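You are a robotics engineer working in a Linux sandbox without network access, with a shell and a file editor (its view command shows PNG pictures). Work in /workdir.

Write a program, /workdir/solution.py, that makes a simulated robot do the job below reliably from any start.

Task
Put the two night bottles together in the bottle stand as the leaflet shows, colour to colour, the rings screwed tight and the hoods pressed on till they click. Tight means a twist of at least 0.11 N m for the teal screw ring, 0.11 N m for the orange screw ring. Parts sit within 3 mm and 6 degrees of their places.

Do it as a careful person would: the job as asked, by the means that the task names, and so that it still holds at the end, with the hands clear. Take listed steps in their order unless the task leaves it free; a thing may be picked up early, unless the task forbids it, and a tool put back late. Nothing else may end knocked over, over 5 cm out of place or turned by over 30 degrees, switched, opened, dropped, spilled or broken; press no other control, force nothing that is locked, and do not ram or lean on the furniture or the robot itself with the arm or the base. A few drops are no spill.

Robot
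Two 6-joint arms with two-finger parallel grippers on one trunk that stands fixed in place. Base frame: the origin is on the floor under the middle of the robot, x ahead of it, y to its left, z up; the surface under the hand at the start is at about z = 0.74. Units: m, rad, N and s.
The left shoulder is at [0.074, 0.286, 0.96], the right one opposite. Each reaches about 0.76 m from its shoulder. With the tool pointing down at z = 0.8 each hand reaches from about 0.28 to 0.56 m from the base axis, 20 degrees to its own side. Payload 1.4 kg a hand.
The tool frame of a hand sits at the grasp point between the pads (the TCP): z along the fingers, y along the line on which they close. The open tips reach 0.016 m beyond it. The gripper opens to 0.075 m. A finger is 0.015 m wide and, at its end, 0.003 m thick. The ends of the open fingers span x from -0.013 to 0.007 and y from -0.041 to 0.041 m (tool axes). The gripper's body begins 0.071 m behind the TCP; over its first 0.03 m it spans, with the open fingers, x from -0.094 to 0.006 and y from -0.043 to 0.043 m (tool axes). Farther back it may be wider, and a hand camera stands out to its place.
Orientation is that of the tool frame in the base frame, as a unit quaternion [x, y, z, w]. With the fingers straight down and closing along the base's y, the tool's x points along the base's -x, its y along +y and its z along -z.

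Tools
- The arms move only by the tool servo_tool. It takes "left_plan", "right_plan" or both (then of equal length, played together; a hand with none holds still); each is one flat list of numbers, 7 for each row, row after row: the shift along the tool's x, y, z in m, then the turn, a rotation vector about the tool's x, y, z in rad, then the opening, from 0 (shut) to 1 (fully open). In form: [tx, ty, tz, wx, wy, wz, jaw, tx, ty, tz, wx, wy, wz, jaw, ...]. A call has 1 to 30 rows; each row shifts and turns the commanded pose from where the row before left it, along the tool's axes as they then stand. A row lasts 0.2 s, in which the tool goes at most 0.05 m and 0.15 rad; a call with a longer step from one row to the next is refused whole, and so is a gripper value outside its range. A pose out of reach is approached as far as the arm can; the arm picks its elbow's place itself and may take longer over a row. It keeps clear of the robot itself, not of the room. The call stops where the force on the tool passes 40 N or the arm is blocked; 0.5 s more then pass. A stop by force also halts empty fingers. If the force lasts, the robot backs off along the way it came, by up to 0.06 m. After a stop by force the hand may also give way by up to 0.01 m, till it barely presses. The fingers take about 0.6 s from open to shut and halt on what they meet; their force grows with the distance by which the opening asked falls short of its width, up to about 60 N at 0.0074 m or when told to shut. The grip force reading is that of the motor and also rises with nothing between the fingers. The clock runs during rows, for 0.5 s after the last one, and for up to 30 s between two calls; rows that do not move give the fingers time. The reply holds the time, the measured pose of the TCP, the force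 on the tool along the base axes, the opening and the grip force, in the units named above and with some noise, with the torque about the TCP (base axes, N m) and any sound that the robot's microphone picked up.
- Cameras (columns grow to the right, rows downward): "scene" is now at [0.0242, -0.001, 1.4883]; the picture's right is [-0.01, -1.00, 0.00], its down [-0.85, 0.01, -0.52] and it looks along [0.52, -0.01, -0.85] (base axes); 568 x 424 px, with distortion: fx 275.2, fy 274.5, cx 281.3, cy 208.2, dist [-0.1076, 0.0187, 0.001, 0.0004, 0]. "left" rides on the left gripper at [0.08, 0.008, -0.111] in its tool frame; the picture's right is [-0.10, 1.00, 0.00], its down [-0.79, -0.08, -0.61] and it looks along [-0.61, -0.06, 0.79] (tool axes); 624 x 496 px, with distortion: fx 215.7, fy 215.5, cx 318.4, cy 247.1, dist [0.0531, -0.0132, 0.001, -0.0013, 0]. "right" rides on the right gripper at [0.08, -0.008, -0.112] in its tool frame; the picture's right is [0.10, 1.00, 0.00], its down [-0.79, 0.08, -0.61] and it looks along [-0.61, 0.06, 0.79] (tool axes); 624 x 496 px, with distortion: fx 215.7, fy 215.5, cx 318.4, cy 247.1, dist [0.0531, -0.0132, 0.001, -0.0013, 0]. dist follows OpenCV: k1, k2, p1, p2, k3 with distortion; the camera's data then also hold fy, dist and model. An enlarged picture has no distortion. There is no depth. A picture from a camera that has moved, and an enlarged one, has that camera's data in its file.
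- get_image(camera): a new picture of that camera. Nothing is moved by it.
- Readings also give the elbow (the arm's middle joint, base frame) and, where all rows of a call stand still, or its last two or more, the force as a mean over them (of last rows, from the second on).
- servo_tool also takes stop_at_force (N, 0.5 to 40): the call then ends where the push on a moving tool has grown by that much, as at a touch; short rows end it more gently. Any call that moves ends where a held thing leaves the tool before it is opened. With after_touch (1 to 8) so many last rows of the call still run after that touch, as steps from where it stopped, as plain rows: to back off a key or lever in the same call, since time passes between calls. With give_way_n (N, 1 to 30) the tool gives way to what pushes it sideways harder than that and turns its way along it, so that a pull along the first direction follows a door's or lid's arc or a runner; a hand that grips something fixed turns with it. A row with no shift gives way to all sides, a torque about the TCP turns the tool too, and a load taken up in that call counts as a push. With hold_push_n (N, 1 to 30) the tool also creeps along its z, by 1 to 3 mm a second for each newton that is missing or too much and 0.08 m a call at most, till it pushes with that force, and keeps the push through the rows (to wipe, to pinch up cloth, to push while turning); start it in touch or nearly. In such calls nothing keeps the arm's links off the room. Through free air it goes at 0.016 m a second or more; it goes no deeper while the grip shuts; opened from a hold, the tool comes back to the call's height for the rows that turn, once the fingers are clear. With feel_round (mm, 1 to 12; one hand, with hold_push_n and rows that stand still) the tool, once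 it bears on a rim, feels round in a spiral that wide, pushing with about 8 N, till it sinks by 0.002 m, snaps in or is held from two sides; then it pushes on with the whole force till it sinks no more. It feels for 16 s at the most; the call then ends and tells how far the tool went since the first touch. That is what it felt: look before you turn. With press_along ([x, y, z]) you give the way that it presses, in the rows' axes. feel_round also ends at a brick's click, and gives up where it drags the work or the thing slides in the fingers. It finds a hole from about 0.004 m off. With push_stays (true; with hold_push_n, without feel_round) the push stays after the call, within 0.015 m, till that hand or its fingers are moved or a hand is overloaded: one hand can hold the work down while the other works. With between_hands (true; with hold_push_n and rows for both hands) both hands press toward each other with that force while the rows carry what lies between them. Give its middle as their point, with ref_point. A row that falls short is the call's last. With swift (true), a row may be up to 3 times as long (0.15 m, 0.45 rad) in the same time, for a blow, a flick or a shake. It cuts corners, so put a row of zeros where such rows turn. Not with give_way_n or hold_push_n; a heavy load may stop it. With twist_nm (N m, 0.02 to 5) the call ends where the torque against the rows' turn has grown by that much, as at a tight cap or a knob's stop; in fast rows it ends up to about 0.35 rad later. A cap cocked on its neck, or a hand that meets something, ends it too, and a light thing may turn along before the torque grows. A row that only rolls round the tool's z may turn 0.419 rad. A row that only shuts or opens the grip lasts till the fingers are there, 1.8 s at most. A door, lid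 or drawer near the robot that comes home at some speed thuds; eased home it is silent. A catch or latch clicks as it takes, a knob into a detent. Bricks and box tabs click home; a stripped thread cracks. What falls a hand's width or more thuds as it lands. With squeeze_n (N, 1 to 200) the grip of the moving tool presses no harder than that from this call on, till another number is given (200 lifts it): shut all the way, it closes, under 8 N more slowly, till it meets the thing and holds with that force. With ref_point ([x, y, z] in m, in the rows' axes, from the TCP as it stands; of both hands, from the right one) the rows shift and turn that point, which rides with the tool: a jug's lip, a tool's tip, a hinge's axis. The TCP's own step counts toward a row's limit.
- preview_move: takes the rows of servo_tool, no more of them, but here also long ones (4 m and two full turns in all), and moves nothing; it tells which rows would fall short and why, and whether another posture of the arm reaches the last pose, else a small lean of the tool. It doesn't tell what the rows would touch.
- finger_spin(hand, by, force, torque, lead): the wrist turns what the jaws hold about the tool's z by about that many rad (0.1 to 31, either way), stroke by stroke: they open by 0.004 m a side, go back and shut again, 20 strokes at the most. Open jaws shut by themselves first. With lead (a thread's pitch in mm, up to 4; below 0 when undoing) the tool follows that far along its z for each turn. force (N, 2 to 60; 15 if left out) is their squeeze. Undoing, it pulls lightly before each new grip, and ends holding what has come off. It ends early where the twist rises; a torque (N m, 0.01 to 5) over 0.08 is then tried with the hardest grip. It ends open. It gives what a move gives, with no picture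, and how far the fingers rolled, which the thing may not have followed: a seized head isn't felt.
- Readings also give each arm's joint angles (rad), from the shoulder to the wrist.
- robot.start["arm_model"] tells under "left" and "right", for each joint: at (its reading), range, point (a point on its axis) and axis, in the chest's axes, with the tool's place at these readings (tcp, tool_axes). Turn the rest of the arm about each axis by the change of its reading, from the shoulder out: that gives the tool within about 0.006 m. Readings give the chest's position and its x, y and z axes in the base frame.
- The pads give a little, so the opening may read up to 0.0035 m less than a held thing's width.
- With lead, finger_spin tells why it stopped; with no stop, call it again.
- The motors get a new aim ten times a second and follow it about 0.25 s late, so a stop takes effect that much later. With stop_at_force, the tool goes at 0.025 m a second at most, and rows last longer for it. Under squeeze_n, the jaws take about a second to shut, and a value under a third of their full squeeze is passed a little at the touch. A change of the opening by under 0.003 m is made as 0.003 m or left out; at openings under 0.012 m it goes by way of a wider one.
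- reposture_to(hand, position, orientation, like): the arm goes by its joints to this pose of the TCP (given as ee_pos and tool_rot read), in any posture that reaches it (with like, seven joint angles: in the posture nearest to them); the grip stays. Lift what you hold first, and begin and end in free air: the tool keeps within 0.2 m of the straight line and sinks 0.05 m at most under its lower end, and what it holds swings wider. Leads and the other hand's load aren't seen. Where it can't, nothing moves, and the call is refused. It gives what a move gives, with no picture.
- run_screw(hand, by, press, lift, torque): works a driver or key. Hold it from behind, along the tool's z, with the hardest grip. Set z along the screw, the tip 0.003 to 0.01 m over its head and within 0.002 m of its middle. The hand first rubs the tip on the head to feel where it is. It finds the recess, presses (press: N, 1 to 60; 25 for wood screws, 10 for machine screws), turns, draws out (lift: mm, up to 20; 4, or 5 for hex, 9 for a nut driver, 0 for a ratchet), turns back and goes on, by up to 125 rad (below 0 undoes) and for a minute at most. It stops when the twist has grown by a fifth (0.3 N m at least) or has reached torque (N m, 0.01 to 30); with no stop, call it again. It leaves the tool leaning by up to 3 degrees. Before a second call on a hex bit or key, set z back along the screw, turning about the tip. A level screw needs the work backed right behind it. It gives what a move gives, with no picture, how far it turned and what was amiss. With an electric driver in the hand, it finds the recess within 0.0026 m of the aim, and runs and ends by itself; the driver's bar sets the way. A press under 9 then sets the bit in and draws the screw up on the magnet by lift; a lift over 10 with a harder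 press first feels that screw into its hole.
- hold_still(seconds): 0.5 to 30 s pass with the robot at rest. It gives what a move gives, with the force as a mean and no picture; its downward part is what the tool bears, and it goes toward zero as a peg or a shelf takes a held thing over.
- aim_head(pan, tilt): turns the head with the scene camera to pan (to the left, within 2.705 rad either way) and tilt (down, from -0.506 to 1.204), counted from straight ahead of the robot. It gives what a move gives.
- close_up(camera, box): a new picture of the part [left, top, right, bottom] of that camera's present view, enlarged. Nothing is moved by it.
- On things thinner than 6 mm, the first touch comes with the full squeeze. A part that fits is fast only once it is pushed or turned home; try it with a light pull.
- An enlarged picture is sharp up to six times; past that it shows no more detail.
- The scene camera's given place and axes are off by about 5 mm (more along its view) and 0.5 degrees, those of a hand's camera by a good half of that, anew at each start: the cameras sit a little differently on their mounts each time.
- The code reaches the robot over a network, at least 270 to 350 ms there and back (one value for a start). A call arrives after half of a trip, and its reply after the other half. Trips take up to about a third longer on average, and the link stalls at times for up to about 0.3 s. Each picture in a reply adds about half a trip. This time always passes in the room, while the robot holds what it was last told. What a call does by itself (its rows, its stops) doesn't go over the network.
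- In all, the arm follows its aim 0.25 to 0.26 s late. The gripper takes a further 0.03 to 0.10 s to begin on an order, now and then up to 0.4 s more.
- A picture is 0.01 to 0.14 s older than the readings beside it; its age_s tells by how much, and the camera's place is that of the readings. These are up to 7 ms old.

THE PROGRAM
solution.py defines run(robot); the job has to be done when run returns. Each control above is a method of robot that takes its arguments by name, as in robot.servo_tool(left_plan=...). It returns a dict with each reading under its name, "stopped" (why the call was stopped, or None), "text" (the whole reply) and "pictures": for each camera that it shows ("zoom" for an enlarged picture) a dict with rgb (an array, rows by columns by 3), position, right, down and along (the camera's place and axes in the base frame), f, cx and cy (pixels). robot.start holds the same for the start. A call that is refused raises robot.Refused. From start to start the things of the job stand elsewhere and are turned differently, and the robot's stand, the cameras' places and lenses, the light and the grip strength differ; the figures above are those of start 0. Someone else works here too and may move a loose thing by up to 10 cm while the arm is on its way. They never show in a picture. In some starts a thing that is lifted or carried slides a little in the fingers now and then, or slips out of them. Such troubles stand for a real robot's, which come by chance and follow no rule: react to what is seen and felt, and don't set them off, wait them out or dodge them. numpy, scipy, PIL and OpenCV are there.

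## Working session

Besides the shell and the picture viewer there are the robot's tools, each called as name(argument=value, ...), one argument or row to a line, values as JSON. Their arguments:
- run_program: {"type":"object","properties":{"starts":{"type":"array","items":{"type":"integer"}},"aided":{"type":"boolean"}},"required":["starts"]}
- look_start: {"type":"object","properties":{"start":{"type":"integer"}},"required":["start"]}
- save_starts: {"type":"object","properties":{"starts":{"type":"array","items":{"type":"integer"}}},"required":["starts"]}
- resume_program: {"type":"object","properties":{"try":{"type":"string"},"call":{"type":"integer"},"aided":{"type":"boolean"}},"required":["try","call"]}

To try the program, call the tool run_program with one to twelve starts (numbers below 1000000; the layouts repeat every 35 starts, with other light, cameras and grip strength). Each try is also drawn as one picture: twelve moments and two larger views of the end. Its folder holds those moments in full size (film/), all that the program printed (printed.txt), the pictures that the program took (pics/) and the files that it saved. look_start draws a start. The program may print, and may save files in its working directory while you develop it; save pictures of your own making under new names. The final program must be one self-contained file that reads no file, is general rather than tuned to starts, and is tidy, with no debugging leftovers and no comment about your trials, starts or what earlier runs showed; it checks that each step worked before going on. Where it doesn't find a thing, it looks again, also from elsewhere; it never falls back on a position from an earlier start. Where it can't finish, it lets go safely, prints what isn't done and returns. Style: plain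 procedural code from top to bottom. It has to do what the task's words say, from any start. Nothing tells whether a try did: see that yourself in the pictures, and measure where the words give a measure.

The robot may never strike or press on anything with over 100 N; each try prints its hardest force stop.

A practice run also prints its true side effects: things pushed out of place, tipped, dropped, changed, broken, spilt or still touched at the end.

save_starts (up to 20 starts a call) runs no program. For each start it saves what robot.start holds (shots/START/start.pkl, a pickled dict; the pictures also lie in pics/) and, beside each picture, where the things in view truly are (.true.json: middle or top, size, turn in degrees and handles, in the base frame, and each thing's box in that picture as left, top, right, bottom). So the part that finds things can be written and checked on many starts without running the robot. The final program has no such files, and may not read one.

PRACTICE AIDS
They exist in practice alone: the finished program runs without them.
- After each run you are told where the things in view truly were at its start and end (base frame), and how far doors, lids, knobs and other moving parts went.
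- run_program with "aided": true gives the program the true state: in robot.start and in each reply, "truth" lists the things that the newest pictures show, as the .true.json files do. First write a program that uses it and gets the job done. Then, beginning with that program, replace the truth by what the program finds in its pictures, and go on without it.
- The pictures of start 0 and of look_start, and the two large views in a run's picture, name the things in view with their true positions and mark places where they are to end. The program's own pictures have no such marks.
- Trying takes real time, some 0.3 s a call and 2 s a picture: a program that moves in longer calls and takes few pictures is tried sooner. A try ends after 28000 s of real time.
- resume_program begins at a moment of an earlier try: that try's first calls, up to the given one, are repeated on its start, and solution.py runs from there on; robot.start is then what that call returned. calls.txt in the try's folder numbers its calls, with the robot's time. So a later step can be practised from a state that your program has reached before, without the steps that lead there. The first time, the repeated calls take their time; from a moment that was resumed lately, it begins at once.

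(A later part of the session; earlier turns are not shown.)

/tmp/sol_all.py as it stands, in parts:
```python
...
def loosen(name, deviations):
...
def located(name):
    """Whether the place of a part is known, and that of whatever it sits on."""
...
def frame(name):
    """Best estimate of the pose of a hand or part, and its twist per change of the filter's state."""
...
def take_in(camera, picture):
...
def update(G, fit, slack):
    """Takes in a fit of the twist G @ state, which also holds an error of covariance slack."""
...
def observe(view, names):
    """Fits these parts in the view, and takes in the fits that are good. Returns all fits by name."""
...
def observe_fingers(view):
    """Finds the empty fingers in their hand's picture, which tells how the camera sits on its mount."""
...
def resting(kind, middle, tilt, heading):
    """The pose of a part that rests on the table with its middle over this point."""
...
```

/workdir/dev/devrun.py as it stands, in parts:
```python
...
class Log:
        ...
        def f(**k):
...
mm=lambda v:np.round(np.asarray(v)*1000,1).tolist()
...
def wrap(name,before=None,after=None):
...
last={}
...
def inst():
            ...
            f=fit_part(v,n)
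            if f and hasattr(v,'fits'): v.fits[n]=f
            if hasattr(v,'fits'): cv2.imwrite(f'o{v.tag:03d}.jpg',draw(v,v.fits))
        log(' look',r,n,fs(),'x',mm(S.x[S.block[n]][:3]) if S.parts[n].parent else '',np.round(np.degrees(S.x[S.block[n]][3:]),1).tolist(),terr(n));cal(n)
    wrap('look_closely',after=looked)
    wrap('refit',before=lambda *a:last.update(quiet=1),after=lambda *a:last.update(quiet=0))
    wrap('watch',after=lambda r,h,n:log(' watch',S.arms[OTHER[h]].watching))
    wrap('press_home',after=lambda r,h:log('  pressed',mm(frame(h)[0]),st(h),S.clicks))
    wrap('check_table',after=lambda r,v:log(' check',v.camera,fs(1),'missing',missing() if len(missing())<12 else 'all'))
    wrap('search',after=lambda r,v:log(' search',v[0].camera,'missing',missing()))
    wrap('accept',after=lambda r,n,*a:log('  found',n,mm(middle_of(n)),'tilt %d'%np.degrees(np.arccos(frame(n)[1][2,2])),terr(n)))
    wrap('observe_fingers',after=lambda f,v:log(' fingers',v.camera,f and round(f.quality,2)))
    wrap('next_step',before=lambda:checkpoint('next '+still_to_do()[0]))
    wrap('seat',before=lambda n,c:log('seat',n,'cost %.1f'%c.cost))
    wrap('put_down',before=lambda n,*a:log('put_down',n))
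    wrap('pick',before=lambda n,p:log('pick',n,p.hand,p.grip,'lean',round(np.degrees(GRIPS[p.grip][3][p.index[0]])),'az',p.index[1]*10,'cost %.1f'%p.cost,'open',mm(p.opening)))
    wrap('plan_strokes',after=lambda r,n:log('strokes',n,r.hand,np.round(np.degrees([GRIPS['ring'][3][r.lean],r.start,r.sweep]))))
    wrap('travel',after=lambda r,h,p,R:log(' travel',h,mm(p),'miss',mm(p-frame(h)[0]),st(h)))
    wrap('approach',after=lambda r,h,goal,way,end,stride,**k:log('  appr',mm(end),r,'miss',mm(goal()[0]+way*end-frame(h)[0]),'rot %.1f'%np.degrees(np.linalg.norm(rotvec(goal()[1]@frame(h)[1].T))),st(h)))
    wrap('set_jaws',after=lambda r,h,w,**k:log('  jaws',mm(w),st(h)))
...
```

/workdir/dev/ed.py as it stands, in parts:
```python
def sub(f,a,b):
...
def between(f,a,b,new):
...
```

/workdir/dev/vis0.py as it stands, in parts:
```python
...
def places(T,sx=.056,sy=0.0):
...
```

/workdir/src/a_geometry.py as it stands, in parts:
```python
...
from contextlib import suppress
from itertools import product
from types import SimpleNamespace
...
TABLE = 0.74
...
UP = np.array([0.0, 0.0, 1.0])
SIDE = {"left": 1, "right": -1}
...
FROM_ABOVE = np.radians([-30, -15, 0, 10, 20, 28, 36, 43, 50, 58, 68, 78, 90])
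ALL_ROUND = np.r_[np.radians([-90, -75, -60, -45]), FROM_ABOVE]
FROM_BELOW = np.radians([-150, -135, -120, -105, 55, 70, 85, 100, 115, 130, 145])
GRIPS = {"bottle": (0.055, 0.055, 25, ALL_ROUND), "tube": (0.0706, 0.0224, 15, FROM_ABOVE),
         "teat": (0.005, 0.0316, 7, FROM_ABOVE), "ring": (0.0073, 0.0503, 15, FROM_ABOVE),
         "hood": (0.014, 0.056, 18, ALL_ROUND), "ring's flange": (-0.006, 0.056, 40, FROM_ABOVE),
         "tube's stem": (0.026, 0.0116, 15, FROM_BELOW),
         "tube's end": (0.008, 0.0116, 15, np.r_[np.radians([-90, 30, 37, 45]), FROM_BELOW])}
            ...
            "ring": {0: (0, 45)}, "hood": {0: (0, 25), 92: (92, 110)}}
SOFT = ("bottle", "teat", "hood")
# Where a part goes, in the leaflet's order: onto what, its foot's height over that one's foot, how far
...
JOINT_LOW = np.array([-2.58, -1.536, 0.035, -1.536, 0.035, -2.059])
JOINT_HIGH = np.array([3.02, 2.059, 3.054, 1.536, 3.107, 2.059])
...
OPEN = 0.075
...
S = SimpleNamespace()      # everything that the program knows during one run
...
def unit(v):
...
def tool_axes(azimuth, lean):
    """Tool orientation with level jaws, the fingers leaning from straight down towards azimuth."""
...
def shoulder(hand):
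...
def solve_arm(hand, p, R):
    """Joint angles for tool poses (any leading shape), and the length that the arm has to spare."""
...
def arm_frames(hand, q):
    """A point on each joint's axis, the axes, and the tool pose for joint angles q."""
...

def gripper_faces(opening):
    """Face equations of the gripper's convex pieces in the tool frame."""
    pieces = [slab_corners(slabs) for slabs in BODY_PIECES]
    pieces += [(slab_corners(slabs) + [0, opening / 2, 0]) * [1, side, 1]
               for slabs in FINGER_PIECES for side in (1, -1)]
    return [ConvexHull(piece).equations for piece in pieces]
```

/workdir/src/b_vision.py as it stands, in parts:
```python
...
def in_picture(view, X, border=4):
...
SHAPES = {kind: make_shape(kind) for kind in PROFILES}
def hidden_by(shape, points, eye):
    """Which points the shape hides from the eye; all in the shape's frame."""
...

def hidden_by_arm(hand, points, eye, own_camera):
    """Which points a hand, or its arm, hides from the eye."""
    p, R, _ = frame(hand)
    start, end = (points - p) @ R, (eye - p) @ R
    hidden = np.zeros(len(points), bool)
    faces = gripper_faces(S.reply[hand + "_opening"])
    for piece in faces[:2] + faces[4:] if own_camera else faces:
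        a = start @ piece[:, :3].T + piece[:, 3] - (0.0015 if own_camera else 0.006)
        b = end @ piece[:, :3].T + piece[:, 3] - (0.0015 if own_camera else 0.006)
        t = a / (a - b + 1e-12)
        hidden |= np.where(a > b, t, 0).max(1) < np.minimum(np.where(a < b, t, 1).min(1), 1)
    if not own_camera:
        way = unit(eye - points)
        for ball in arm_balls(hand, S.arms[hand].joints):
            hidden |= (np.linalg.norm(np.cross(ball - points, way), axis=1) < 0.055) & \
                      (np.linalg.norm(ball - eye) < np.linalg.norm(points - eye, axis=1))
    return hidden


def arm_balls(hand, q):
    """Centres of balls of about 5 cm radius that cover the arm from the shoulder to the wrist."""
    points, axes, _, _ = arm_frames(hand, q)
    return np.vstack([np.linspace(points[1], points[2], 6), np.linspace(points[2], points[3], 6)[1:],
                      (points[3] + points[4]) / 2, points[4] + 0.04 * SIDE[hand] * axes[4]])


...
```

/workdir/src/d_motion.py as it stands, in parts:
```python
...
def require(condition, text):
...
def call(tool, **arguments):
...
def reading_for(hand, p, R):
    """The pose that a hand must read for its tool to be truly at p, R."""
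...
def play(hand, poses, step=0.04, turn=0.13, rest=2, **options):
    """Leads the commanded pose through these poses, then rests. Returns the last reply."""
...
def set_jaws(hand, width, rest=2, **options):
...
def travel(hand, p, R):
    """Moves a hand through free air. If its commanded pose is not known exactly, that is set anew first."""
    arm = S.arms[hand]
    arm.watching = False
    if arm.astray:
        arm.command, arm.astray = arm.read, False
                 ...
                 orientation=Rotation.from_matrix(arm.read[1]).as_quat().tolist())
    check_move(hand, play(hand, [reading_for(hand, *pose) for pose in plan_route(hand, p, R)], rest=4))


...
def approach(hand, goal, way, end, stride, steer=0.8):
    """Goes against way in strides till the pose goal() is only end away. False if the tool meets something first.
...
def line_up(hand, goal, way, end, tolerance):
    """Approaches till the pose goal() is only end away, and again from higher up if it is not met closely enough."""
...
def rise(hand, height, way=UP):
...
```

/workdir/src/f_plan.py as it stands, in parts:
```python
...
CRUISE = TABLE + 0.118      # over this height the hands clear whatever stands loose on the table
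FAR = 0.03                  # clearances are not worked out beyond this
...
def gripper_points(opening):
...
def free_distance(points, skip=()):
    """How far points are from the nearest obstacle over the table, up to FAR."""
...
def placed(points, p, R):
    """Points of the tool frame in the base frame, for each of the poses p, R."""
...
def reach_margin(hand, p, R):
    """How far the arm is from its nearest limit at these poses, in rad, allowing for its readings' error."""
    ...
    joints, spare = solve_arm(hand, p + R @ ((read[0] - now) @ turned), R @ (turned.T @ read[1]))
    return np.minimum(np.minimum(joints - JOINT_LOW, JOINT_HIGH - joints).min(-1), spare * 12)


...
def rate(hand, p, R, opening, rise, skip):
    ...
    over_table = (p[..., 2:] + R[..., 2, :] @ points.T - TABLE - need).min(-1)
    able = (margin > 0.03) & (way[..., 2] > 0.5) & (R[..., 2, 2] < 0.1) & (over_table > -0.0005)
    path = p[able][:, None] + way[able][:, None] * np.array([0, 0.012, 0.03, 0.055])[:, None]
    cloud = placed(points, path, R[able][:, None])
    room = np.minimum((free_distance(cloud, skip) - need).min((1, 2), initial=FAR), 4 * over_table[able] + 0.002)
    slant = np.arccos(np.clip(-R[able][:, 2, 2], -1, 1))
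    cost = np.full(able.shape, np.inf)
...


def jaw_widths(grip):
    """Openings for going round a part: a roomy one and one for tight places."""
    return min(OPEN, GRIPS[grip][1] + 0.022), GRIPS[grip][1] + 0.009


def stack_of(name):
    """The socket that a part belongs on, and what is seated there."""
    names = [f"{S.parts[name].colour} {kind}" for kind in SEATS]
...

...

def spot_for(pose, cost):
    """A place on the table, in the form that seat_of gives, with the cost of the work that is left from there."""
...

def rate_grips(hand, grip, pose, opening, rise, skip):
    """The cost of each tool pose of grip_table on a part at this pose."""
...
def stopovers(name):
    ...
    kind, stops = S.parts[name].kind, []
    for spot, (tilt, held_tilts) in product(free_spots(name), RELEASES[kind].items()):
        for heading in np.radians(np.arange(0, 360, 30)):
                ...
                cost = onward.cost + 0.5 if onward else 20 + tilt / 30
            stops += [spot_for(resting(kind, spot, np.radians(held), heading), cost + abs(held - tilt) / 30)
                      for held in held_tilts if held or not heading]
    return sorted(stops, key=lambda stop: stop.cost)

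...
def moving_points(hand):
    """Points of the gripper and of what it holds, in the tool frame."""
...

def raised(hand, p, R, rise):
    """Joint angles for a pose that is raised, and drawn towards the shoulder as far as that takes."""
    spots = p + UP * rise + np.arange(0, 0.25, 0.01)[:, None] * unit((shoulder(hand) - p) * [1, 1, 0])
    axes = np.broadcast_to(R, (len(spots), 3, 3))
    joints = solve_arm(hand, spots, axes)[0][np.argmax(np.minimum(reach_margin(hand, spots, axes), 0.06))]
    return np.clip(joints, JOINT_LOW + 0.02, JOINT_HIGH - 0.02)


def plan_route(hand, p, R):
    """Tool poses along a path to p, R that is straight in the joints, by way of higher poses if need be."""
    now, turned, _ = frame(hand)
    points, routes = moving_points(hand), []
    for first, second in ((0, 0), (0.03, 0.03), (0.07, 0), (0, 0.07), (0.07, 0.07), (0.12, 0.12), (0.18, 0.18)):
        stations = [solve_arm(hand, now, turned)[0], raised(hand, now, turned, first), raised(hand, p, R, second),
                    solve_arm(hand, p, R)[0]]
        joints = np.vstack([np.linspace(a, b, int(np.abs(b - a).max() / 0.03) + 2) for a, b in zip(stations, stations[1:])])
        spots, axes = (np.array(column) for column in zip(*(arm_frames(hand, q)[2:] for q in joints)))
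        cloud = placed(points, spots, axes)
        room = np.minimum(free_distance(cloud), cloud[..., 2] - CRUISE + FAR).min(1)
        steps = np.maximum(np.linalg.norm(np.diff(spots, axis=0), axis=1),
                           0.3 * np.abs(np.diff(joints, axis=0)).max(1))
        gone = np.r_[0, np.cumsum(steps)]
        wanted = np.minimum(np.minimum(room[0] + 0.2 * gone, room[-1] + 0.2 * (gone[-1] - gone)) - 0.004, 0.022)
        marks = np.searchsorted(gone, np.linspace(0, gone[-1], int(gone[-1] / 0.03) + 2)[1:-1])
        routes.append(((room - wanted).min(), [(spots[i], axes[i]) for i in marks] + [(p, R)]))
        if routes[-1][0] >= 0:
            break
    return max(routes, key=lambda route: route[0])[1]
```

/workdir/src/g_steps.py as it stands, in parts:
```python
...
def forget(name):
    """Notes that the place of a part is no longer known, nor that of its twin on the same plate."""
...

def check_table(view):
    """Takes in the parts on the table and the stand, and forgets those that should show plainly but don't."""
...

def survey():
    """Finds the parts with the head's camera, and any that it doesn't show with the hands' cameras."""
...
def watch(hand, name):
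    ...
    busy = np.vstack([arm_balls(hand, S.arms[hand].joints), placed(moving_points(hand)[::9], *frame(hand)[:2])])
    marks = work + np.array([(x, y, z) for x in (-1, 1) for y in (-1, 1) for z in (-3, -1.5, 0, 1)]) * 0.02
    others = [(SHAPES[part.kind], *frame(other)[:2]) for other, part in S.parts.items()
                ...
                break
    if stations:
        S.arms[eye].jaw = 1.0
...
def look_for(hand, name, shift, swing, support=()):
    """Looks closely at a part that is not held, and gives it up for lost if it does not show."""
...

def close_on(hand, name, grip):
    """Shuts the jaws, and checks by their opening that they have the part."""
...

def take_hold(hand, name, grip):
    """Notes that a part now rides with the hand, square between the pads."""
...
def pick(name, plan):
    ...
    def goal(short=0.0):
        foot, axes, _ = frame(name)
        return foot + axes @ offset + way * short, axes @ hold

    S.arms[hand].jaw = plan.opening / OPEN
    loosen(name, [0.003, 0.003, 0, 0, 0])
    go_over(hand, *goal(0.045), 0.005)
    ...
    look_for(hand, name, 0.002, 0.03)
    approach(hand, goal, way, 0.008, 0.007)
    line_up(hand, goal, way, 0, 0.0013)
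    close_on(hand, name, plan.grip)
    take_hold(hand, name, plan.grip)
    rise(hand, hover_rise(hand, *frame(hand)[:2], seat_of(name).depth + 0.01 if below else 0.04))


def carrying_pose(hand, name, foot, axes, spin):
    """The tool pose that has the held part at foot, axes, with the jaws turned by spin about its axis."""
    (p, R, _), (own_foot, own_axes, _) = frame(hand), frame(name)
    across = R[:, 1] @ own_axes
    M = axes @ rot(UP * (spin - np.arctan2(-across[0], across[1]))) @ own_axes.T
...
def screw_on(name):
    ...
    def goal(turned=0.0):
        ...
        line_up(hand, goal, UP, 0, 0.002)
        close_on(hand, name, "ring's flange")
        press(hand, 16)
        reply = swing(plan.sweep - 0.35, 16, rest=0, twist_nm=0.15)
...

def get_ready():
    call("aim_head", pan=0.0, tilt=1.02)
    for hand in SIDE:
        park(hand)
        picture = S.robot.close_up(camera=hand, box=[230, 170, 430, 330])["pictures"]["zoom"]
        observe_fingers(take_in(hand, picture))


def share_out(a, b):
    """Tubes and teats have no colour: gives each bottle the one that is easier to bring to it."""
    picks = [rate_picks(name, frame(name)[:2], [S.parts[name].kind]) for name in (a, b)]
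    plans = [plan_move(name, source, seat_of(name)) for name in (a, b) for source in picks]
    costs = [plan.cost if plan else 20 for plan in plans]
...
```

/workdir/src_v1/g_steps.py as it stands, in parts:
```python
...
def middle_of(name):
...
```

View /workdir/v/a.png

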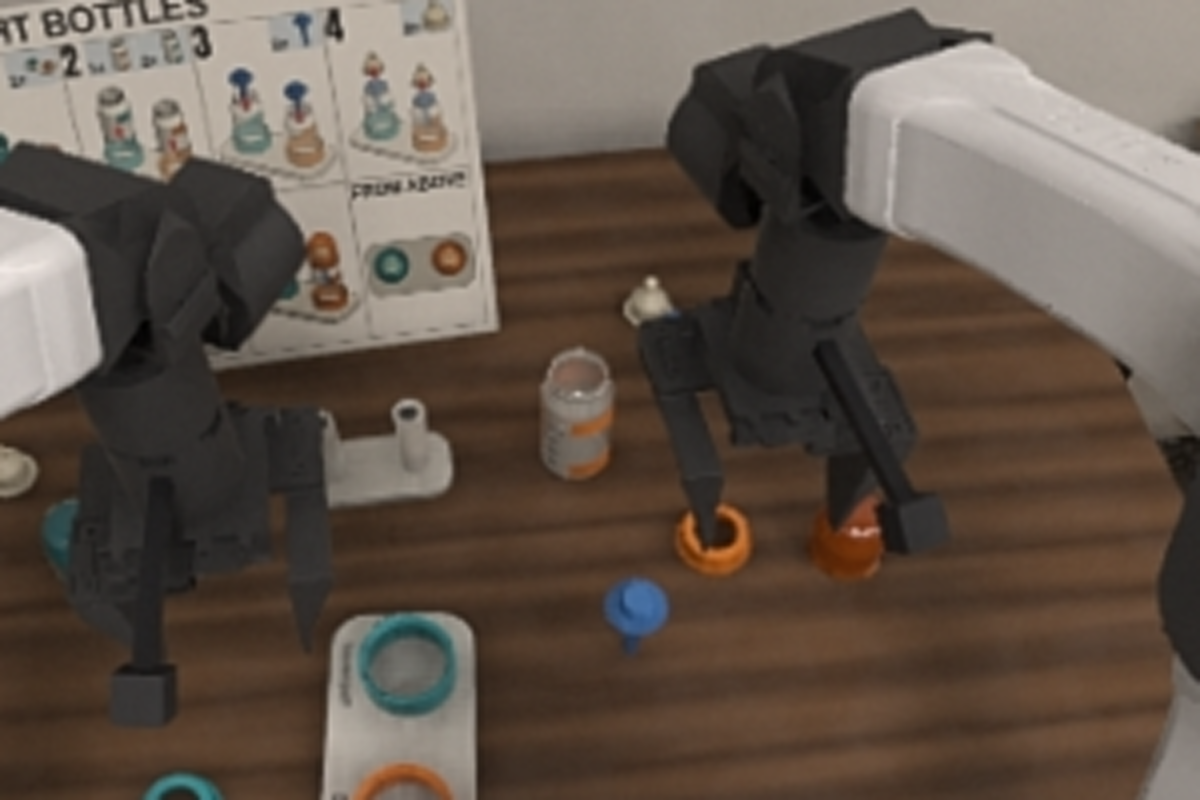

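```bash
cd /workdir; cp -r src src_v2; cd dev; python3 - <<'EOF'
from ed import *
# grips
between('src/a_geometry.py','GRIPS = {"bottle"','SOFT = (',
'''GRIPS = {"bottle": (0.055, 0.055, 25, ALL_ROUND), "tube": (0.0714, 0.0224, 15, FROM_ABOVE),
         "teat": (0.005, 0.0316, 7, FROM_ABOVE), "ring": (0.0078, 0.0503, 15, FROM_ABOVE),
         "hood": (0.014, 0.056, 18, ALL_ROUND), "ring's flange": (-0.006, 0.056, 40, FROM_ABOVE),
         "ring's rim": (0.003, 0.056, 20, np.radians([-150, 128, 135, 145, 160, 180])),
         "tube's stem": (0.026, 0.0116, 15, FROM_BELOW),
         "tube's neck": (0.04, 0.0116, 15, np.radians([-135, -120, -105, -90, -75, 115, 130, 145])),
         "tube's end": (0.008, 0.0116, 15, np.r_[np.radians([-90, 30, 37, 45]), FROM_BELOW])}
# These are good for moving a part, not for fitting it.
SPARE_GRIPS = {"tube": ("tube's stem", "tube's neck", "tube's end"), "ring": ("ring's rim",)}
# Tilts (degrees) at which a part can be left on the table, each with the ways of letting it go for that:
# at what tilt, and how high over the table.
RELEASES = {"bottle": {0: [(0, 0)], 90: [(90, 0)]}, "tube": {76: [(76, 0), (92, 0)]},
            "teat": {0: [(0, 0), (35, 0)], 114: [(114, 0)]}, "ring": {0: [(0, 0), (45, 0), (58, 0.03), (50, 0.05)]},
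            "hood": {0: [(0, 0), (25, 0)], 92: [(92, 0), (110, 0)]}}
''')
# occlusion by a gripper at any pose
between('src/b_vision.py','def hidden_by_arm(','def arm_balls',
'''def hidden_by_gripper(p, R, opening, points, eye, own_camera):
    """Which points a gripper at pose p, R hides from the eye."""
    start, end, margin = (points - p) @ R, (eye - p) @ R, 0.0015 if own_camera else 0.006
    hidden = np.zeros(len(points), bool)
    faces = gripper_faces(round(opening, 3))
    for piece in faces[:2] + faces[4:] if own_camera else faces:
        a, b = (at @ piece[:, :3].T + piece[:, 3] - margin for at in (start, end))
        t = a / (a - b + 1e-12)
        hidden |= np.where(a > b, t, 0).max(1) < np.minimum(np.where(a < b, t, 1).min(1), 1)
    return hidden


def hidden_by_arm(hand, points, eye, own_camera):
    """Which points a hand, or its arm, hides from the eye."""
    hidden = hidden_by_gripper(*frame(hand)[:2], S.reply[hand + "_opening"], points, eye, own_camera)
    if not own_camera:
        way = unit(eye - points)
        for ball in arm_balls(hand, S.arms[hand].joints):
            hidden |= (np.linalg.norm(np.cross(ball - points, way), axis=1) < 0.055) & \\
                      (np.linalg.norm(ball - eye) < np.linalg.norm(points - eye, axis=1))
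    return hidden


''')
sub('src/a_geometry.py','def gripper_faces(opening):','@cache\ndef gripper_faces(opening):')
sub('src/a_geometry.py','from itertools import product','from functools import cache\nfrom itertools import product')
# reach, routes
sub('src/f_plan.py','spare * 12)','spare * 4.5)')
between('src/f_plan.py','def raised(hand',None,
'''def raised(hand, p, R, rise):
    """The joints' readings for a pose that is raised, and drawn towards the shoulder as far as that takes."""
    spots = p + UP * rise + np.arange(0, 0.25 if rise else 0.01, 0.01)[:, None] * unit((shoulder(hand) - p) * [1, 1, 0])
    margins = reach_margin(hand, spots, np.broadcast_to(R, (len(spots), 3, 3)))
    joints = solve_arm(hand, *reading_for(hand, spots[np.argmax(np.minimum(margins, 0.06))], R))[0]
    return np.clip(joints, JOINT_LOW + 0.02, JOINT_HIGH - 0.02)


def plan_route(hand, p, R):
    """Poses to command for a path to p, R that is straight in the joints, by way of higher poses if need be."""
    (now, turned, _), read, routes = frame(hand), S.arms[hand].read, []
    points = ((placed(moving_points(hand), now, turned) - read[0]) @ read[1]).astype(np.float32)
    for first, second in ((0, 0), (0.03, 0.03), (0.07, 0), (0, 0.07), (0.07, 0.07), (0.12, 0.12), (0.18, 0.18)):
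        stations = [S.arms[hand].joints, raised(hand, now, turned, first), raised(hand, p, R, second),
                    raised(hand, p, R, 0)]
        joints = np.vstack([np.linspace(a, b, int(np.abs(b - a).max() / 0.03) + 2)
                            for a, b in zip(stations, stations[1:])])
        spots, axes = (np.array(column) for column in zip(*(arm_frames(hand, q)[2:] for q in joints)))
        cloud = placed(points, spots, axes)
        room = np.minimum(free_distance(cloud), cloud[..., 2] - CRUISE + FAR).min(1)
        steps = np.maximum(np.linalg.norm(np.diff(spots, axis=0), axis=1), 0.3 * np.abs(np.diff(joints, axis=0)).max(1))
        gone = np.r_[0, np.cumsum(steps)]
        wanted = np.minimum(np.minimum(room[0] + 0.2 * gone, room[-1] + 0.2 * (gone[-1] - gone)) - 0.004, 0.022)
        marks = np.searchsorted(gone, np.linspace(0, gone[-1], int(gone[-1] / 0.03) + 2)[1:-1])
        routes.append(((room - wanted).min(), [(spots[i], axes[i]) for i in [*marks, -1]]))
        if routes[-1][0] >= 0:
            break
    return max(routes, key=lambda route: route[0])[1]
''')
sub('src/d_motion.py','play(hand, [reading_for(hand, *pose) for pose in plan_route(hand, p, R)], rest=4)','play(hand, plan_route(hand, p, R), rest=4)')
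sub('src/f_plan.py','(over_table > -0.0005)','(over_table > -0.0035)')
sub('src/f_plan.py','''    room = np.minimum((free_distance(cloud, skip) - need).min((1, 2), initial=FAR), 4 * over_table[able] + 0.002)
''','''    room = (free_distance(cloud, skip) - need).min((1, 2), initial=FAR)
    room = np.minimum(room, np.maximum(4 * over_table[able], over_table[able] - 0.0015) + 0.002)
''')
between('src/f_plan.py','def jaw_widths','def stack_of',
'''def jaw_widths(grip):
    """Openings for going round a part: a roomy one and one for tight places."""
    widest = 2 * SHAPES[grip].radius if grip in SHAPES else 0
    return min(OPEN, max(GRIPS[grip][1] + 0.022, widest + 0.014)), GRIPS[grip][1] + 0.009


''')
between('src/f_plan.py','def spot_for','def rate_grips',
'''def spot_for(p, R, height, cost):
    """A place over the table, in the form that seat_of gives, with the cost of the work that is left from there."""
    return SimpleNamespace(pose=lambda: (p + UP * height, R), support=[], depth=0.02, cost=cost + 100 * height)


''')
sub('src/f_plan.py','(tilt, held_tilts) in','(tilt, ways) in')
sub('src/f_plan.py','''            stops += [spot_for(resting(kind, spot, np.radians(held), heading), cost + abs(held - tilt) / 30)
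                      for held in held_tilts if held or not heading]
''','''            stops += [spot_for(*resting(kind, spot, np.radians(held), heading), height, cost + abs(held - tilt) / 30)
                      for held, height in ways if held or not heading]
''')
# table check with a second try
between('src/g_steps.py','def check_table','def survey',
'''def observe_all(view, names):
    """Takes in these parts. If a hand's picture shows them badly, that hand may be far from where it is read."""
    before, trials = (S.x, S.P), []
    for number in range(min(len(names), 3) + 1 if view.camera in SIDE else 1):
        S.x, S.P = before[0].copy(), before[1].copy()
        if number:
            loosen(view.camera + " posture", 4 * POSTURE_ERROR)
        first = max(number - 1, 0)
        fits = observe(view, names[first:] + names[:first])
        trials.append((np.mean([fit.quality for fit in fits.values()] or [1]) - 0.08 * bool(number), fits, S.x, S.P))
        if trials[-1][0] > 0.55:
            break
    _, fits, S.x, S.P = max(trials, key=lambda trial: trial[0])
    return fits


def check_table(view):
    """Takes in the parts on the table and the stand, and forgets those that should show plainly but don't."""
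    distances = {name: np.linalg.norm(middle_of(name) - view.p) for name, part in S.parts.items()
                 if located(name) and part.parent not in SIDE and in_picture(view, middle_of(name), -40)}
    for name, fit in observe_all(view, sorted(distances, key=distances.get)).items():
        part = S.parts[name]
        plain = fit.share > 0.55 and view.f[0] / distances[name] > 500
        if plain and fit.quality < 0.25 and part.parent is None and (view.camera == "scene" or part.doubts < 2):
            part.doubts += 1
            forget(name)


''')
between('src/g_steps.py','    marks = work +','    if stations:',
'''    marks = work + np.array([(x, y, z) for x in (-1, 1) for y in (-1, 1) for z in (-3, -1.5, 0, 1, 2)]) * 0.02
    others = [(SHAPES[part.kind], *frame(other)[:2]) for other, part in S.parts.items()
              if located(other) and np.linalg.norm((middle_of(other) - work)[:2]) > 0.04]
    stations = []
    for bearing, distance, askance, lean in product(SIDE[hand] * np.radians(np.arange(20, 161, 10)),
                                                    (0.26, 0.33, 0.42), (0, 0.6, -0.6), (0.3, 0.6, 0.9)):
        p = work + [-distance * np.cos(bearing), -distance * np.sin(bearing), 0.1]
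        R = tool_axes(bearing + askance, lean)
        if reach_margin(eye, p, R) < 0.15:
            continue
        body = np.vstack([arm_balls(eye, solve_arm(eye, p, R)[0]), placed(gripper_points(OPEN)[::9], p, R)])
        if np.linalg.norm(body[:, None] - busy, axis=-1).min() > 0.17 and free_distance(body[6:]).min() > 0.025:
            camera = p + R @ S.arms[eye].mount[0]
            hidden = np.any([hidden_by_gripper(p, R, OPEN, marks, camera, True), hidden_by_arm(hand, marks, camera, False),
                             *(hidden_by(shape, (marks - at) @ axes, (camera - at) @ axes) for shape, at, axes in others)], 0)
            across = np.linalg.norm(np.cross(own, unit(work - camera)))
            stations.append((across - distance - hidden.mean() - 0.2 * abs(askance) - 0.1 * abs(lean - 0.6), p, R))
''')
between('src/g_steps.py','def close_on','def take_hold',
'''def close_on(hand, grip):
    """Shuts the jaws. Returns how much wider they stand than the part should let them: 0 if they have it."""
    _, width, squeeze, _ = GRIPS[grip]
    set_jaws(hand, 0, rest=6, squeeze_n=squeeze)
    spare = S.reply[hand + "_opening"] - width
    return spare - np.clip(spare, -max(0.0035, width * (0.28 if grip in SOFT else 0.1)), 0.002)


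''')
sub('src/g_steps.py','''        foot, axes, _ = frame(name)
        return foot + axes @ offset + way * short, axes @ hold
''','''        foot, axes, _ = frame(name)
        p, R = foot + axes @ offset + way * short, axes @ hold
        lowest = placed(gripper_points(plan.opening), p, R)[:, 2].min()
        return p + UP * max(0, TABLE + 0.001 - lowest), R
''')
sub('src/g_steps.py','''    approach(hand, goal, way, 0.008, 0.007)
    line_up(hand, goal, way, 0, 0.0013)
    close_on(hand, name, plan.grip)
''','''    approach(hand, goal, way, 0.008, 0.007)
    for short in (0, 0.0025):
        look_for(hand, name, 0.0015, 0.02)
        line_up(hand, lambda: goal(short), way, 0, 0.0013)
        spare = close_on(hand, plan.grip)
        if spare <= 0 or short:
            break
        set_jaws(hand, plan.opening, rest=4)
        rise(hand, 0.012, way)
    require(spare == 0, f"the jaws did not close on the {name} as they should")
''')
sub('src/g_steps.py','''        close_on(hand, name, "ring's flange")
''','''        require(close_on(hand, "ring's flange") == 0, f"the jaws did not close on the {name} as they should")
''')
between('src/g_steps.py','def get_ready','def share_out',
'''def get_ready():
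    """Turns the head to the table, and has each hand's camera look at its fingers till they show well."""
    call("aim_head", pan=0.0, tilt=1.02)
    for hand in SIDE:
        for y in (0.45, 0.35, 0.25):
            travel(hand, np.array([0.25, y * SIDE[hand], 1.0]), tool_axes(0, 0))
            picture = S.robot.close_up(camera=hand, box=[230, 170, 430, 330])["pictures"]["zoom"]
            if observe_fingers(take_in(hand, picture)):
                break


''')
sub('dev/devrun.py',"f and round(f.quality,2)))","f,mm(S.x[S.block[v.camera+' camera']])))")
sub('dev/devrun.py',"    wrap('check_table',after","    wrap('observe_all',after=lambda f,v,n:last.update(f=f))\n    wrap('check_table',after")
EOF
python3 plan1.py > /tmp/plan_after.txt 2>&1; cat /tmp/plan_after.txt
```

```text
0 2s tbo:r20/1.1 obo:r28/1.3 ttu:r28/1.2 otu:r43/2.4 tte:l20/0.8 ote:r10/0.6 tri:l10/0.5 ori:r20/0.9 tho:l43/2.1 oho:r20/0.9
1 2s tbo:l0/0.3 obo:r36/1.8 ttu:l28/1.6 otu:r28/1.3 tte:l28/1.3 ote:r20/1.0 tri:l10/0.6 ori:r20/1.1 tho:l10/0.5 oho:r28/1.2
2 2s tbo:l0/0.7 obo:r28/1.6 ttu:l20/1.2 otu:l28/1.4 tte:l20/1.0 ote:l28/1.3 tri:l20/0.9 ori:l28/1.2 tho:l20/0.9 oho:r36/1.7
3 2s tbo:l20/1.0 obo:r36/1.6 ttu:r10/0.5 otu:l28/1.3 tte:r10/0.5 ote:l36/1.8 tri:r10/0.7 ori:r0/0.8 tho:l20/1.0 oho:r20/1.2
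4 2s tbo:l36/1.9 obo:l20/1.0 ttu:r28/1.4 otu:l20/1.0 tte:r50/3.1 ote:l43/2.0 tri:l10/0.5 ori:r50/2.6 tho:l10/0.6 oho:l28/1.3
5 2s tbo:l10/0.7 obo:r20/0.9 ttu:r36/1.6 otu:l58/2.2 tte:r20/0.9 ote:l28/1.2 tri:l0/0.7 ori:r28/1.4 tho:l28/1.2 oho:r20/1.1
6 2s tbo:l20/0.9 obo:r10/0.5 ttu:r10/0.5 otu:l20/0.9 tte:r20/1.1 ote:l10/0.5 tri:l28/1.2 ori:r10/0.5 tho:l20/1.4 oho:r28/1.3
7 2s tbo:l10/0.5 obo:r20/1.1 ttu:r50/17.4 otu:l36/1.8 tte:l20/1.0 ote:l20/1.1 tri:l10/0.5 ori:r36/1.8 tho:l10/0.7 oho:l20/1.0
8 2s tbo:l28/1.2 obo:r36/1.6 ttu:r28/1.2 otu:l20/0.9 tte:r0/0.4 ote:l20/0.9 tri:r28/1.2 ori:r0/0.7 tho:l28/1.2 oho:r20/0.8
9 12s tbo:l0/0.8 obo:r36/1.8 ttu:r20/0.8 otu:l115/4.8[tube's end] tte:r0/0.6 ote:l20/1.0 tri:l0/0.4 ori:r28/1.4 tho:l0/0.5 oho:r28/1.5
10 2s tbo:l10/0.8 obo:r28/1.2 ttu:r36/1.7 otu:r10/0.6 tte:NONE ote:l28/1.2 tri:l0/0.6 ori:r10/0.6 tho:l10/0.8 oho:r10/0.6
11 2s tbo:l0/0.3 obo:r36/1.7 ttu:r36/7.1n otu:l36/1.8 tte:r20/1.1 ote:l28/1.3 tri:l28/1.2 ori:l20/1.0 tho:l10/0.7 oho:r36/1.8
12 2s tbo:l28/1.3 obo:r20/1.1 ttu:r20/0.9 otu:l28/1.4 tte:r20/1.0 ote:l20/1.0 tri:l50/4.5 ori:r36/1.9 tho:l0/0.6 oho:l28/1.3
13 2s tbo:r20/0.9 obo:r28/1.2 ttu:r20/1.1 otu:r36/1.6 tte:l36/1.8 ote:r20/1.0 tri:l36/1.9 ori:r20/1.1 tho:l36/2.0 oho:r10/0.6
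14 2s tbo:l28/1.3 obo:r10/0.8 ttu:l10/0.5 otu:r20/0.9 tte:l10/0.6 ote:r0/0.6 tri:l0/0.4 ori:r50/2.5 tho:l28/1.6 oho:r28/1.2
15 2s tbo:l0/0.7 obo:r36/2.0 ttu:l28/1.2 otu:l28/1.4 tte:l20/0.9 ote:r36/1.7 tri:l20/0.9 ori:l28/1.3 tho:l50/2.6 oho:r36/1.9
16 2s tbo:l50/2.7 obo:r36/1.7 ttu:l28/1.4 otu:r36/1.7 tte:l28/1.2 ote:r28/1.5 tri:r20/1.1 ori:r36/1.6 tho:l28/1.5 oho:r36/1.6
17 2s tbo:l28/1.3 obo:r36/2.0 ttu:l28/1.3 otu:r36/1.6 tte:l20/1.1 ote:r28/1.5 tri:l28/1.2 ori:r36/1.6 tho:l28/1.3 oho:r36/1.6
18 2s tbo:l28/1.4 obo:r28/1.1 ttu:r28/1.2 otu:r36/1.9 tte:l20/0.9 ote:r10/0.5 tri:l0/0.8 ori:r20/0.8 tho:l20/1.0 oho:r10/0.6
19 7s tbo:l20/1.0 obo:r36/1.8 ttu:r10/0.7 otu:r78/5.7n tte:r20/1.0 ote:l10/0.5 tri:l20/1.1 ori:r20/1.0 tho:l20/1.1 oho:r20/1.1
20 2s tbo:l28/1.2 obo:r28/1.3 ttu:l10/0.6 otu:l0/0.4 tte:l10/0.5 ote:l0/0.3 tri:l36/1.8 ori:r36/1.8 tho:l10/0.5 oho:r36/1.6
21 2s tbo:l0/0.3 obo:r0/0.6 ttu:l10/0.5 otu:l28/1.3 tte:l10/0.6 ote:r28/1.2 tri:l10/0.5 ori:r0/0.4 tho:l28/1.2 oho:r28/1.2
22 7s tbo:l20/0.9 obo:r10/0.7 ttu:r78/4.6n otu:l43/2.1 tte:l28/1.2 ote:l0/0.4 tri:l20/0.8 ori:r20/0.9 tho:l20/1.1 oho:r20/0.9
23 2s tbo:l0/0.6 obo:r20/0.9 ttu:l20/0.8 otu:l28/1.4 tte:l20/0.8 ote:r20/1.0 tri:l20/0.9 ori:r20/1.1 tho:l20/0.9 oho:r20/1.2
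24 2s tbo:l0/0.8 obo:r10/0.7 ttu:r36/1.7 otu:r20/0.9 tte:l20/1.0 ote:r0/0.6 tri:l20/1.1 ori:r0/0.7 tho:l28/1.4 oho:r20/0.8
25 2s tbo:l0/0.6 obo:l10/0.8 ttu:l10/0.7 otu:l28/1.2 tte:r20/0.8 ote:l0/0.3 tri:l0/0.5 ori:r36/1.7 tho:l28/1.3 oho:r43/2.3
26 2s tbo:l20/0.8 obo:r28/1.5 ttu:l43/2.0 otu:l43/12.2n tte:l0/0.8 ote:l28/1.4 tri:l20/0.9 ori:r36/1.9 tho:l20/0.9 oho:r36/1.8
27 2s tbo:l28/1.4 obo:r0/0.3 ttu:l36/1.6 otu:r28/1.4 tte:r28/1.2 ote:r36/1.9 tri:l28/1.4 ori:r28/1.2 tho:l28/1.6 oho:r10/0.5
28 2s tbo:l0/0.7 obo:r20/1.1 ttu:r50/3.1 otu:l20/1.1 tte:r20/0.9 ote:l20/1.0 tri:l0/0.4 ori:r28/1.3 tho:l20/0.8 oho:r28/1.4
29 2s tbo:l10/0.5 obo:r28/1.6 ttu:r20/0.9 otu:l20/1.2 tte:r10/0.7 ote:l20/1.1 tri:l10/0.6 ori:r28/1.4 tho:l10/0.6 oho:r28/1.5
30 2s tbo:l36/1.7 obo:r20/1.1 ttu:l28/1.3 otu:r28/1.3 tte:l28/1.3 ote:r28/1.6 tri:l28/1.3 ori:r28/1.2 tho:l28/1.3 oho:r28/1.3
31 2s tbo:l28/1.2 obo:r43/2.3 ttu:l10/0.8 otu:r28/1.5 tte:l10/0.6 ote:l20/1.0 tri:l20/0.8 ori:r28/1.3 tho:l0/0.8 oho:r28/1.4
32 2s tbo:l20/1.0 obo:l10/0.6 ttu:l10/0.6 otu:l20/0.8 tte:l0/0.6 ote:l28/1.5 tri:l10/0.5 ori:r36/1.7 tho:l20/1.0 oho:l20/0.9
33 2s tbo:l36/1.6 obo:r28/1.3 ttu:r20/1.1 otu:l20/1.0 tte:r20/0.8 ote:l36/1.6 tri:l20/0.9 ori:r36/1.6 tho:l10/0.6 oho:l28/1.4
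34 3s tbo:l36/1.7 obo:r20/1.0 ttu:l10/0.6 otu:r-30/4.7n tte:l10/0.5 ote:l20/0.9 tri:l10/0.6 ori:r20/1.0 tho:l20/0.8 oho:r50/3.1
```

```bash
cd /workdir; ls; wc -l src/*.py; ls dev; cat solution.py; cat dev/devrun.py; cat dev/load.py
```

```text
dev
pics
runs
shots
solution.py
src
src_v1
src_v2
start0
v
  186 src/a_geometry.py
  237 src/b_vision.py
  218 src/c_filter.py
  178 src/d_motion.py
  223 src/e_search.py
  261 src/f_plan.py
  489 src/g_steps.py
 1792 total
__pycache__
base.py
calib.pkl
calib1.py
calib2.py
col1.py
det1.py
devrun.py
ed.py
exp2.py
exp3.py
fing0.py
fing1.py
fing2.py
fing3.py
fric0.py
fric1.py
grip1.py
harness.py
kin0.py
lay.py
leaf.py
load.py
mkstates.py
model1.py
model2.py
mont.py
ph1.py
pickerr.py
plan1.py
plan2.py
plan3.py
plot.py
post1.py
refit1.py
resume.json
scr1.py
sing1.py
sing2.py
sing3.py
st1.py
stiff0.py
stiff1.py
stiff2.py
surv0.py
sv1.py
truth.py
views.pkl
vis0.py
worlds.pkl
import sys; sys.path.insert(0,'/workdir/dev')
from devrun import run
"""development wrapper: the real program plus logging, overlays and checkpoints"""
import sys,traceback,builtins;sys.path.insert(0,'/workdir/dev')
import load
from load import *
G=load.__dict__
LOG=None
def log(*a):
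    LOG.write(f'#{S.robot.n} '+' '.join(str(x) for x in a)+'\n');LOG.flush()
class Log:
    def __init__(s,robot,n=0): s.r=robot;s.start=robot.start;s.Refused=robot.Refused;s.n=n;s.truth=robot.start.get('truth');s.f=open('texts.txt','w')
    def __getattr__(s,name):
        def f(**k):
            s.n+=1
            r=getattr(s.r,name)(**k)
            if r.get('truth'): s.truth=r['truth']
            s.f.write(f"#{s.n} {name} { {a:(b if not a.endswith('_plan') else (len(b)//7,np.round(np.reshape(b,(-1,7))[:,:6].sum(0),4).tolist(),b[-1])) for a,b in k.items()} }\n{r['text']}\n\n");s.f.flush()
            extra=[l for l in r['text'].split('\n') if l and not l.startswith(('left_','right_','time_s','chest','head','left joints','right joints'))]
            if extra and name not in('get_image','close_up'): log('  TEXT',' '.join(extra)[:260])
            return r
        return f
mm=lambda v:np.round(np.asarray(v)*1000,1).tolist()
def checkpoint(tag=''):
    d={k:v for k,v in S.__dict__.items() if k not in('robot','whole')}
    d['reply']={k:v for k,v in d['reply'].items() if k!='pictures'}
    d['whole']={c:SimpleNamespace(**{k:x for k,x in v.__dict__.items() if k not in('rgb','gx','gy','maps','free','off_plates')}) for c,v in S.whole.items()}
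    pickle.dump(d,open(f'state_{S.robot.n}.pkl','wb'));log('CHECKPOINT',tag,'t',S.reply['time_s'],'cpu %.0f'%time.process_time())
def terr(n):
    if not S.robot.truth or not located(n): return ''
    c=middle_of(n);T=[t for t in S.robot.truth if t['name'].split()[-1]==S.parts[n].kind]
    if not T: return ''
    t=min(T,key=lambda t:np.linalg.norm(c-t['centre']));return 'true %s t%d est-true %s'%(np.round(np.array(t['centre'])*1000).astype(int).tolist(),t['tilt'],mm(c-t['centre']))
def wrap(name,before=None,after=None):
    f=G[name]
    def g(*a,**k):
        if before: before(*a,**k)
        r=f(*a,**k)
        if after: after(r,*a,**k)
        return r
    G[name]=g
def st(h):
    r=S.reply;return 'F %s T %s o %s/%s'%(np.round(r.get(h+'_mean force',r[h+'_ft_force']),1).tolist(),r[h+'_ft_torque'],r[h+'_opening'],r[h+'_gripper_force'])
last={}
def obs_after(f,view,names):
    last['f']=f
    if not hasattr(view,'tag'): view.tag=S.robot.n if not any(v is view for v in last.get('views',[])) else S.robot.n-len(last['views'])+1+[v is view for v in last['views']].index(True);view.fits={}
    view.fits.update(f)
    if not last.get('quiet'): cv2.imwrite(f'o{view.tag:03d}.jpg',draw(view,view.fits))
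def fs(views=None):
    F=[getattr(v,'fits',{}) for v in last['views']] if views is None else [last['f']]
    return ' | '.join(' '.join('%s:%.2f/%d%s'%(n[0]+n.split()[1][:3],f.quality,f.surprise,'' if f.good else '!') for n,f in fits.items()) for fits in F)
def state():
    d={k:v for k,v in S.__dict__.items() if k not in('robot','whole')}
    d['reply']={k:v for k,v in d['reply'].items() if k!='pictures'}
    return d
def cal(n):
    if os.path.exists('/workdir/dev/CAL'):
        V=[{k:(x.astype(np.float16) if k=='rgb' else x) for k,x in v.__dict__.items() if k not in('gx','gy','fits')} for v in last['views']]
        pickle.dump((n,state(),V,S.robot.truth),open(f'cal_{S.robot.n:03d}.pkl','wb'))
def inst():
    wrap('observe',after=obs_after)
    wrap('close_views',after=lambda r,h,n:last.update(views=r,fits=[]))
    def looked(r,h,n,*a):
        for v in last['views']:
            f=fit_part(v,n)
            if f and hasattr(v,'fits'): v.fits[n]=f
            if hasattr(v,'fits'): cv2.imwrite(f'o{v.tag:03d}.jpg',draw(v,v.fits))
        log(' look',r,n,fs(),'x',mm(S.x[S.block[n]][:3]) if S.parts[n].parent else '',np.round(np.degrees(S.x[S.block[n]][3:]),1).tolist(),terr(n));cal(n)
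    wrap('look_closely',after=looked)
    wrap('refit',before=lambda *a:last.update(quiet=1),after=lambda *a:last.update(quiet=0))
    wrap('watch',after=lambda r,h,n:log(' watch',S.arms[OTHER[h]].watching))
    wrap('press_home',after=lambda r,h:log('  pressed',mm(frame(h)[0]),st(h),S.clicks))
    wrap('observe_all',after=lambda f,v,n:last.update(f=f))
    wrap('check_table',after=lambda r,v:log(' check',v.camera,fs(1),'missing',missing() if len(missing())<12 else 'all'))
    wrap('search',after=lambda r,v:log(' search',v[0].camera,'missing',missing()))
    wrap('accept',after=lambda r,n,*a:log('  found',n,mm(middle_of(n)),'tilt %d'%np.degrees(np.arccos(frame(n)[1][2,2])),terr(n)))
    wrap('observe_fingers',after=lambda f,v:log(' fingers',v.camera,f,mm(S.x[S.block[v.camera+' camera']])))
    wrap('next_step',before=lambda:checkpoint('next '+still_to_do()[0]))
    wrap('seat',before=lambda n,c:log('seat',n,'cost %.1f'%c.cost))
    wrap('put_down',before=lambda n,*a:log('put_down',n))
    wrap('pick',before=lambda n,p:log('pick',n,p.hand,p.grip,'lean',round(np.degrees(GRIPS[p.grip][3][p.index[0]])),'az',p.index[1]*10,'cost %.1f'%p.cost,'open',mm(p.opening)))
    wrap('plan_strokes',after=lambda r,n:log('strokes',n,r.hand,np.round(np.degrees([GRIPS['ring'][3][r.lean],r.start,r.sweep]))))
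    wrap('travel',after=lambda r,h,p,R:log(' travel',h,mm(p),'miss',mm(p-frame(h)[0]),st(h)))
    wrap('approach',after=lambda r,h,goal,way,end,stride,**k:log('  appr',mm(end),r,'miss',mm(goal()[0]+way*end-frame(h)[0]),'rot %.1f'%np.degrees(np.linalg.norm(rotvec(goal()[1]@frame(h)[1].T))),st(h)))
    wrap('set_jaws',after=lambda r,h,w,**k:log('  jaws',mm(w),st(h)))
    wrap('press',after=lambda r,h,f:log('  press',mm(frame(h)[0]),st(h)))
    wrap('unload',before=lambda h:log('  unload from',mm(frame(h)[0]),st(h)),after=lambda r,h:log('  unloaded',mm(frame(h)[0]),st(h)))
    wrap('bear_down',after=lambda r,h,f:log('  bear %.0f'%f,mm(frame(h)[0]),st(h)))
    wrap('rise',after=lambda r,h,*a:log('  rise',st(h)))
    def pr(*a): log('PRINT',*a);builtins.print(f'#{S.robot.n}',*a)
    G['print']=pr
def run(robot):
    global LOG
    LOG=open('log.txt','w');inst()
    s=os.getcwd().split('_start')[-1];cfg=json.load(open('/workdir/dev/resume.json')) if os.path.exists('/workdir/dev/resume.json') else {}
    try:
        if robot.start['time_s']>0.5:
            r,n=cfg[s];S.__dict__.update(pickle.load(open(f'/workdir/runs/{r}/state_{n}.pkl','rb')));S.robot=Log(robot,n)
            sv=S.surveyed;G['start_filter']=lambda r:None;G['get_ready']=lambda:setattr(S,'surveyed',sv);G['run'](S.robot)
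        else:
            S.robot=Log(robot);G['run'](S.robot)
    except Exception:
        log(traceback.format_exc());builtins.print(traceback.format_exc()[-600:])
    log('END t',S.reply['time_s'],'cpu %.0f'%time.process_time())
import glob,pickle,json,sys,time,os
exec(compile(''.join(open(f).read() for f in sorted(glob.glob('/workdir/src/*.py'))),'/tmp/sol_all.py','exec'))
open('/tmp/sol_all.py','w').write(''.join(open(f).read() for f in sorted(glob.glob('/workdir/src/*.py'))))
np.set_printoptions(precision=4,suppress=True,linewidth=170)
cv2.setNumThreads(1)
def truth_parts(T,sx=.056,sy=.006):
    out={};cnt={}
    for t in T:
        k=t['name'].split()[-1];c=np.array([*t['centre'][:2],.74])
        if k=='stand':
            a=np.radians(t['yaw']);u=np.array([np.cos(a),np.sin(a),0]);w=np.array([-u[1],u[0],0])
            out['orange socket']=c+u*sx+w*sy;out['teal socket']=c-u*sx+w*sy
        elif k in PROFILES and not t['tilt']:
            col=t['name'].split()[0]
            if col not in COLOURS: col=COLOURS[cnt.get(k,0)];cnt[k]=cnt.get(k,0)+1
            out[f'{col} {k}']=c
    return out
def draw(view,fits,sc=1,gam=1):
    im=cv2.resize((255*(view.rgb[...,::-1]/255)**gam).astype(np.uint8),None,fx=sc,fy=sc,interpolation=cv2.INTER_CUBIC)
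    for n,f in fits.items():
        col=(0,255,0) if getattr(f,'good',True) else (0,0,255)
        for u in (f.uv+.5)*sc-.5:
            if np.all(abs(u)<5000): cv2.circle(im,(int(u[0]*16),int(u[1]*16)),9,col,-1,cv2.LINE_AA,4)
        u=f.uv.max(0)*sc;cv2.putText(im,'%.2f %d'%(f.quality,getattr(f,'surprise',0)),(int(np.clip(u[0]-30,0,im.shape[1]-70)),int(np.clip(u[1]+10,12,im.shape[0]-3))),0,.42,(0,255,255),1)
    return im
```

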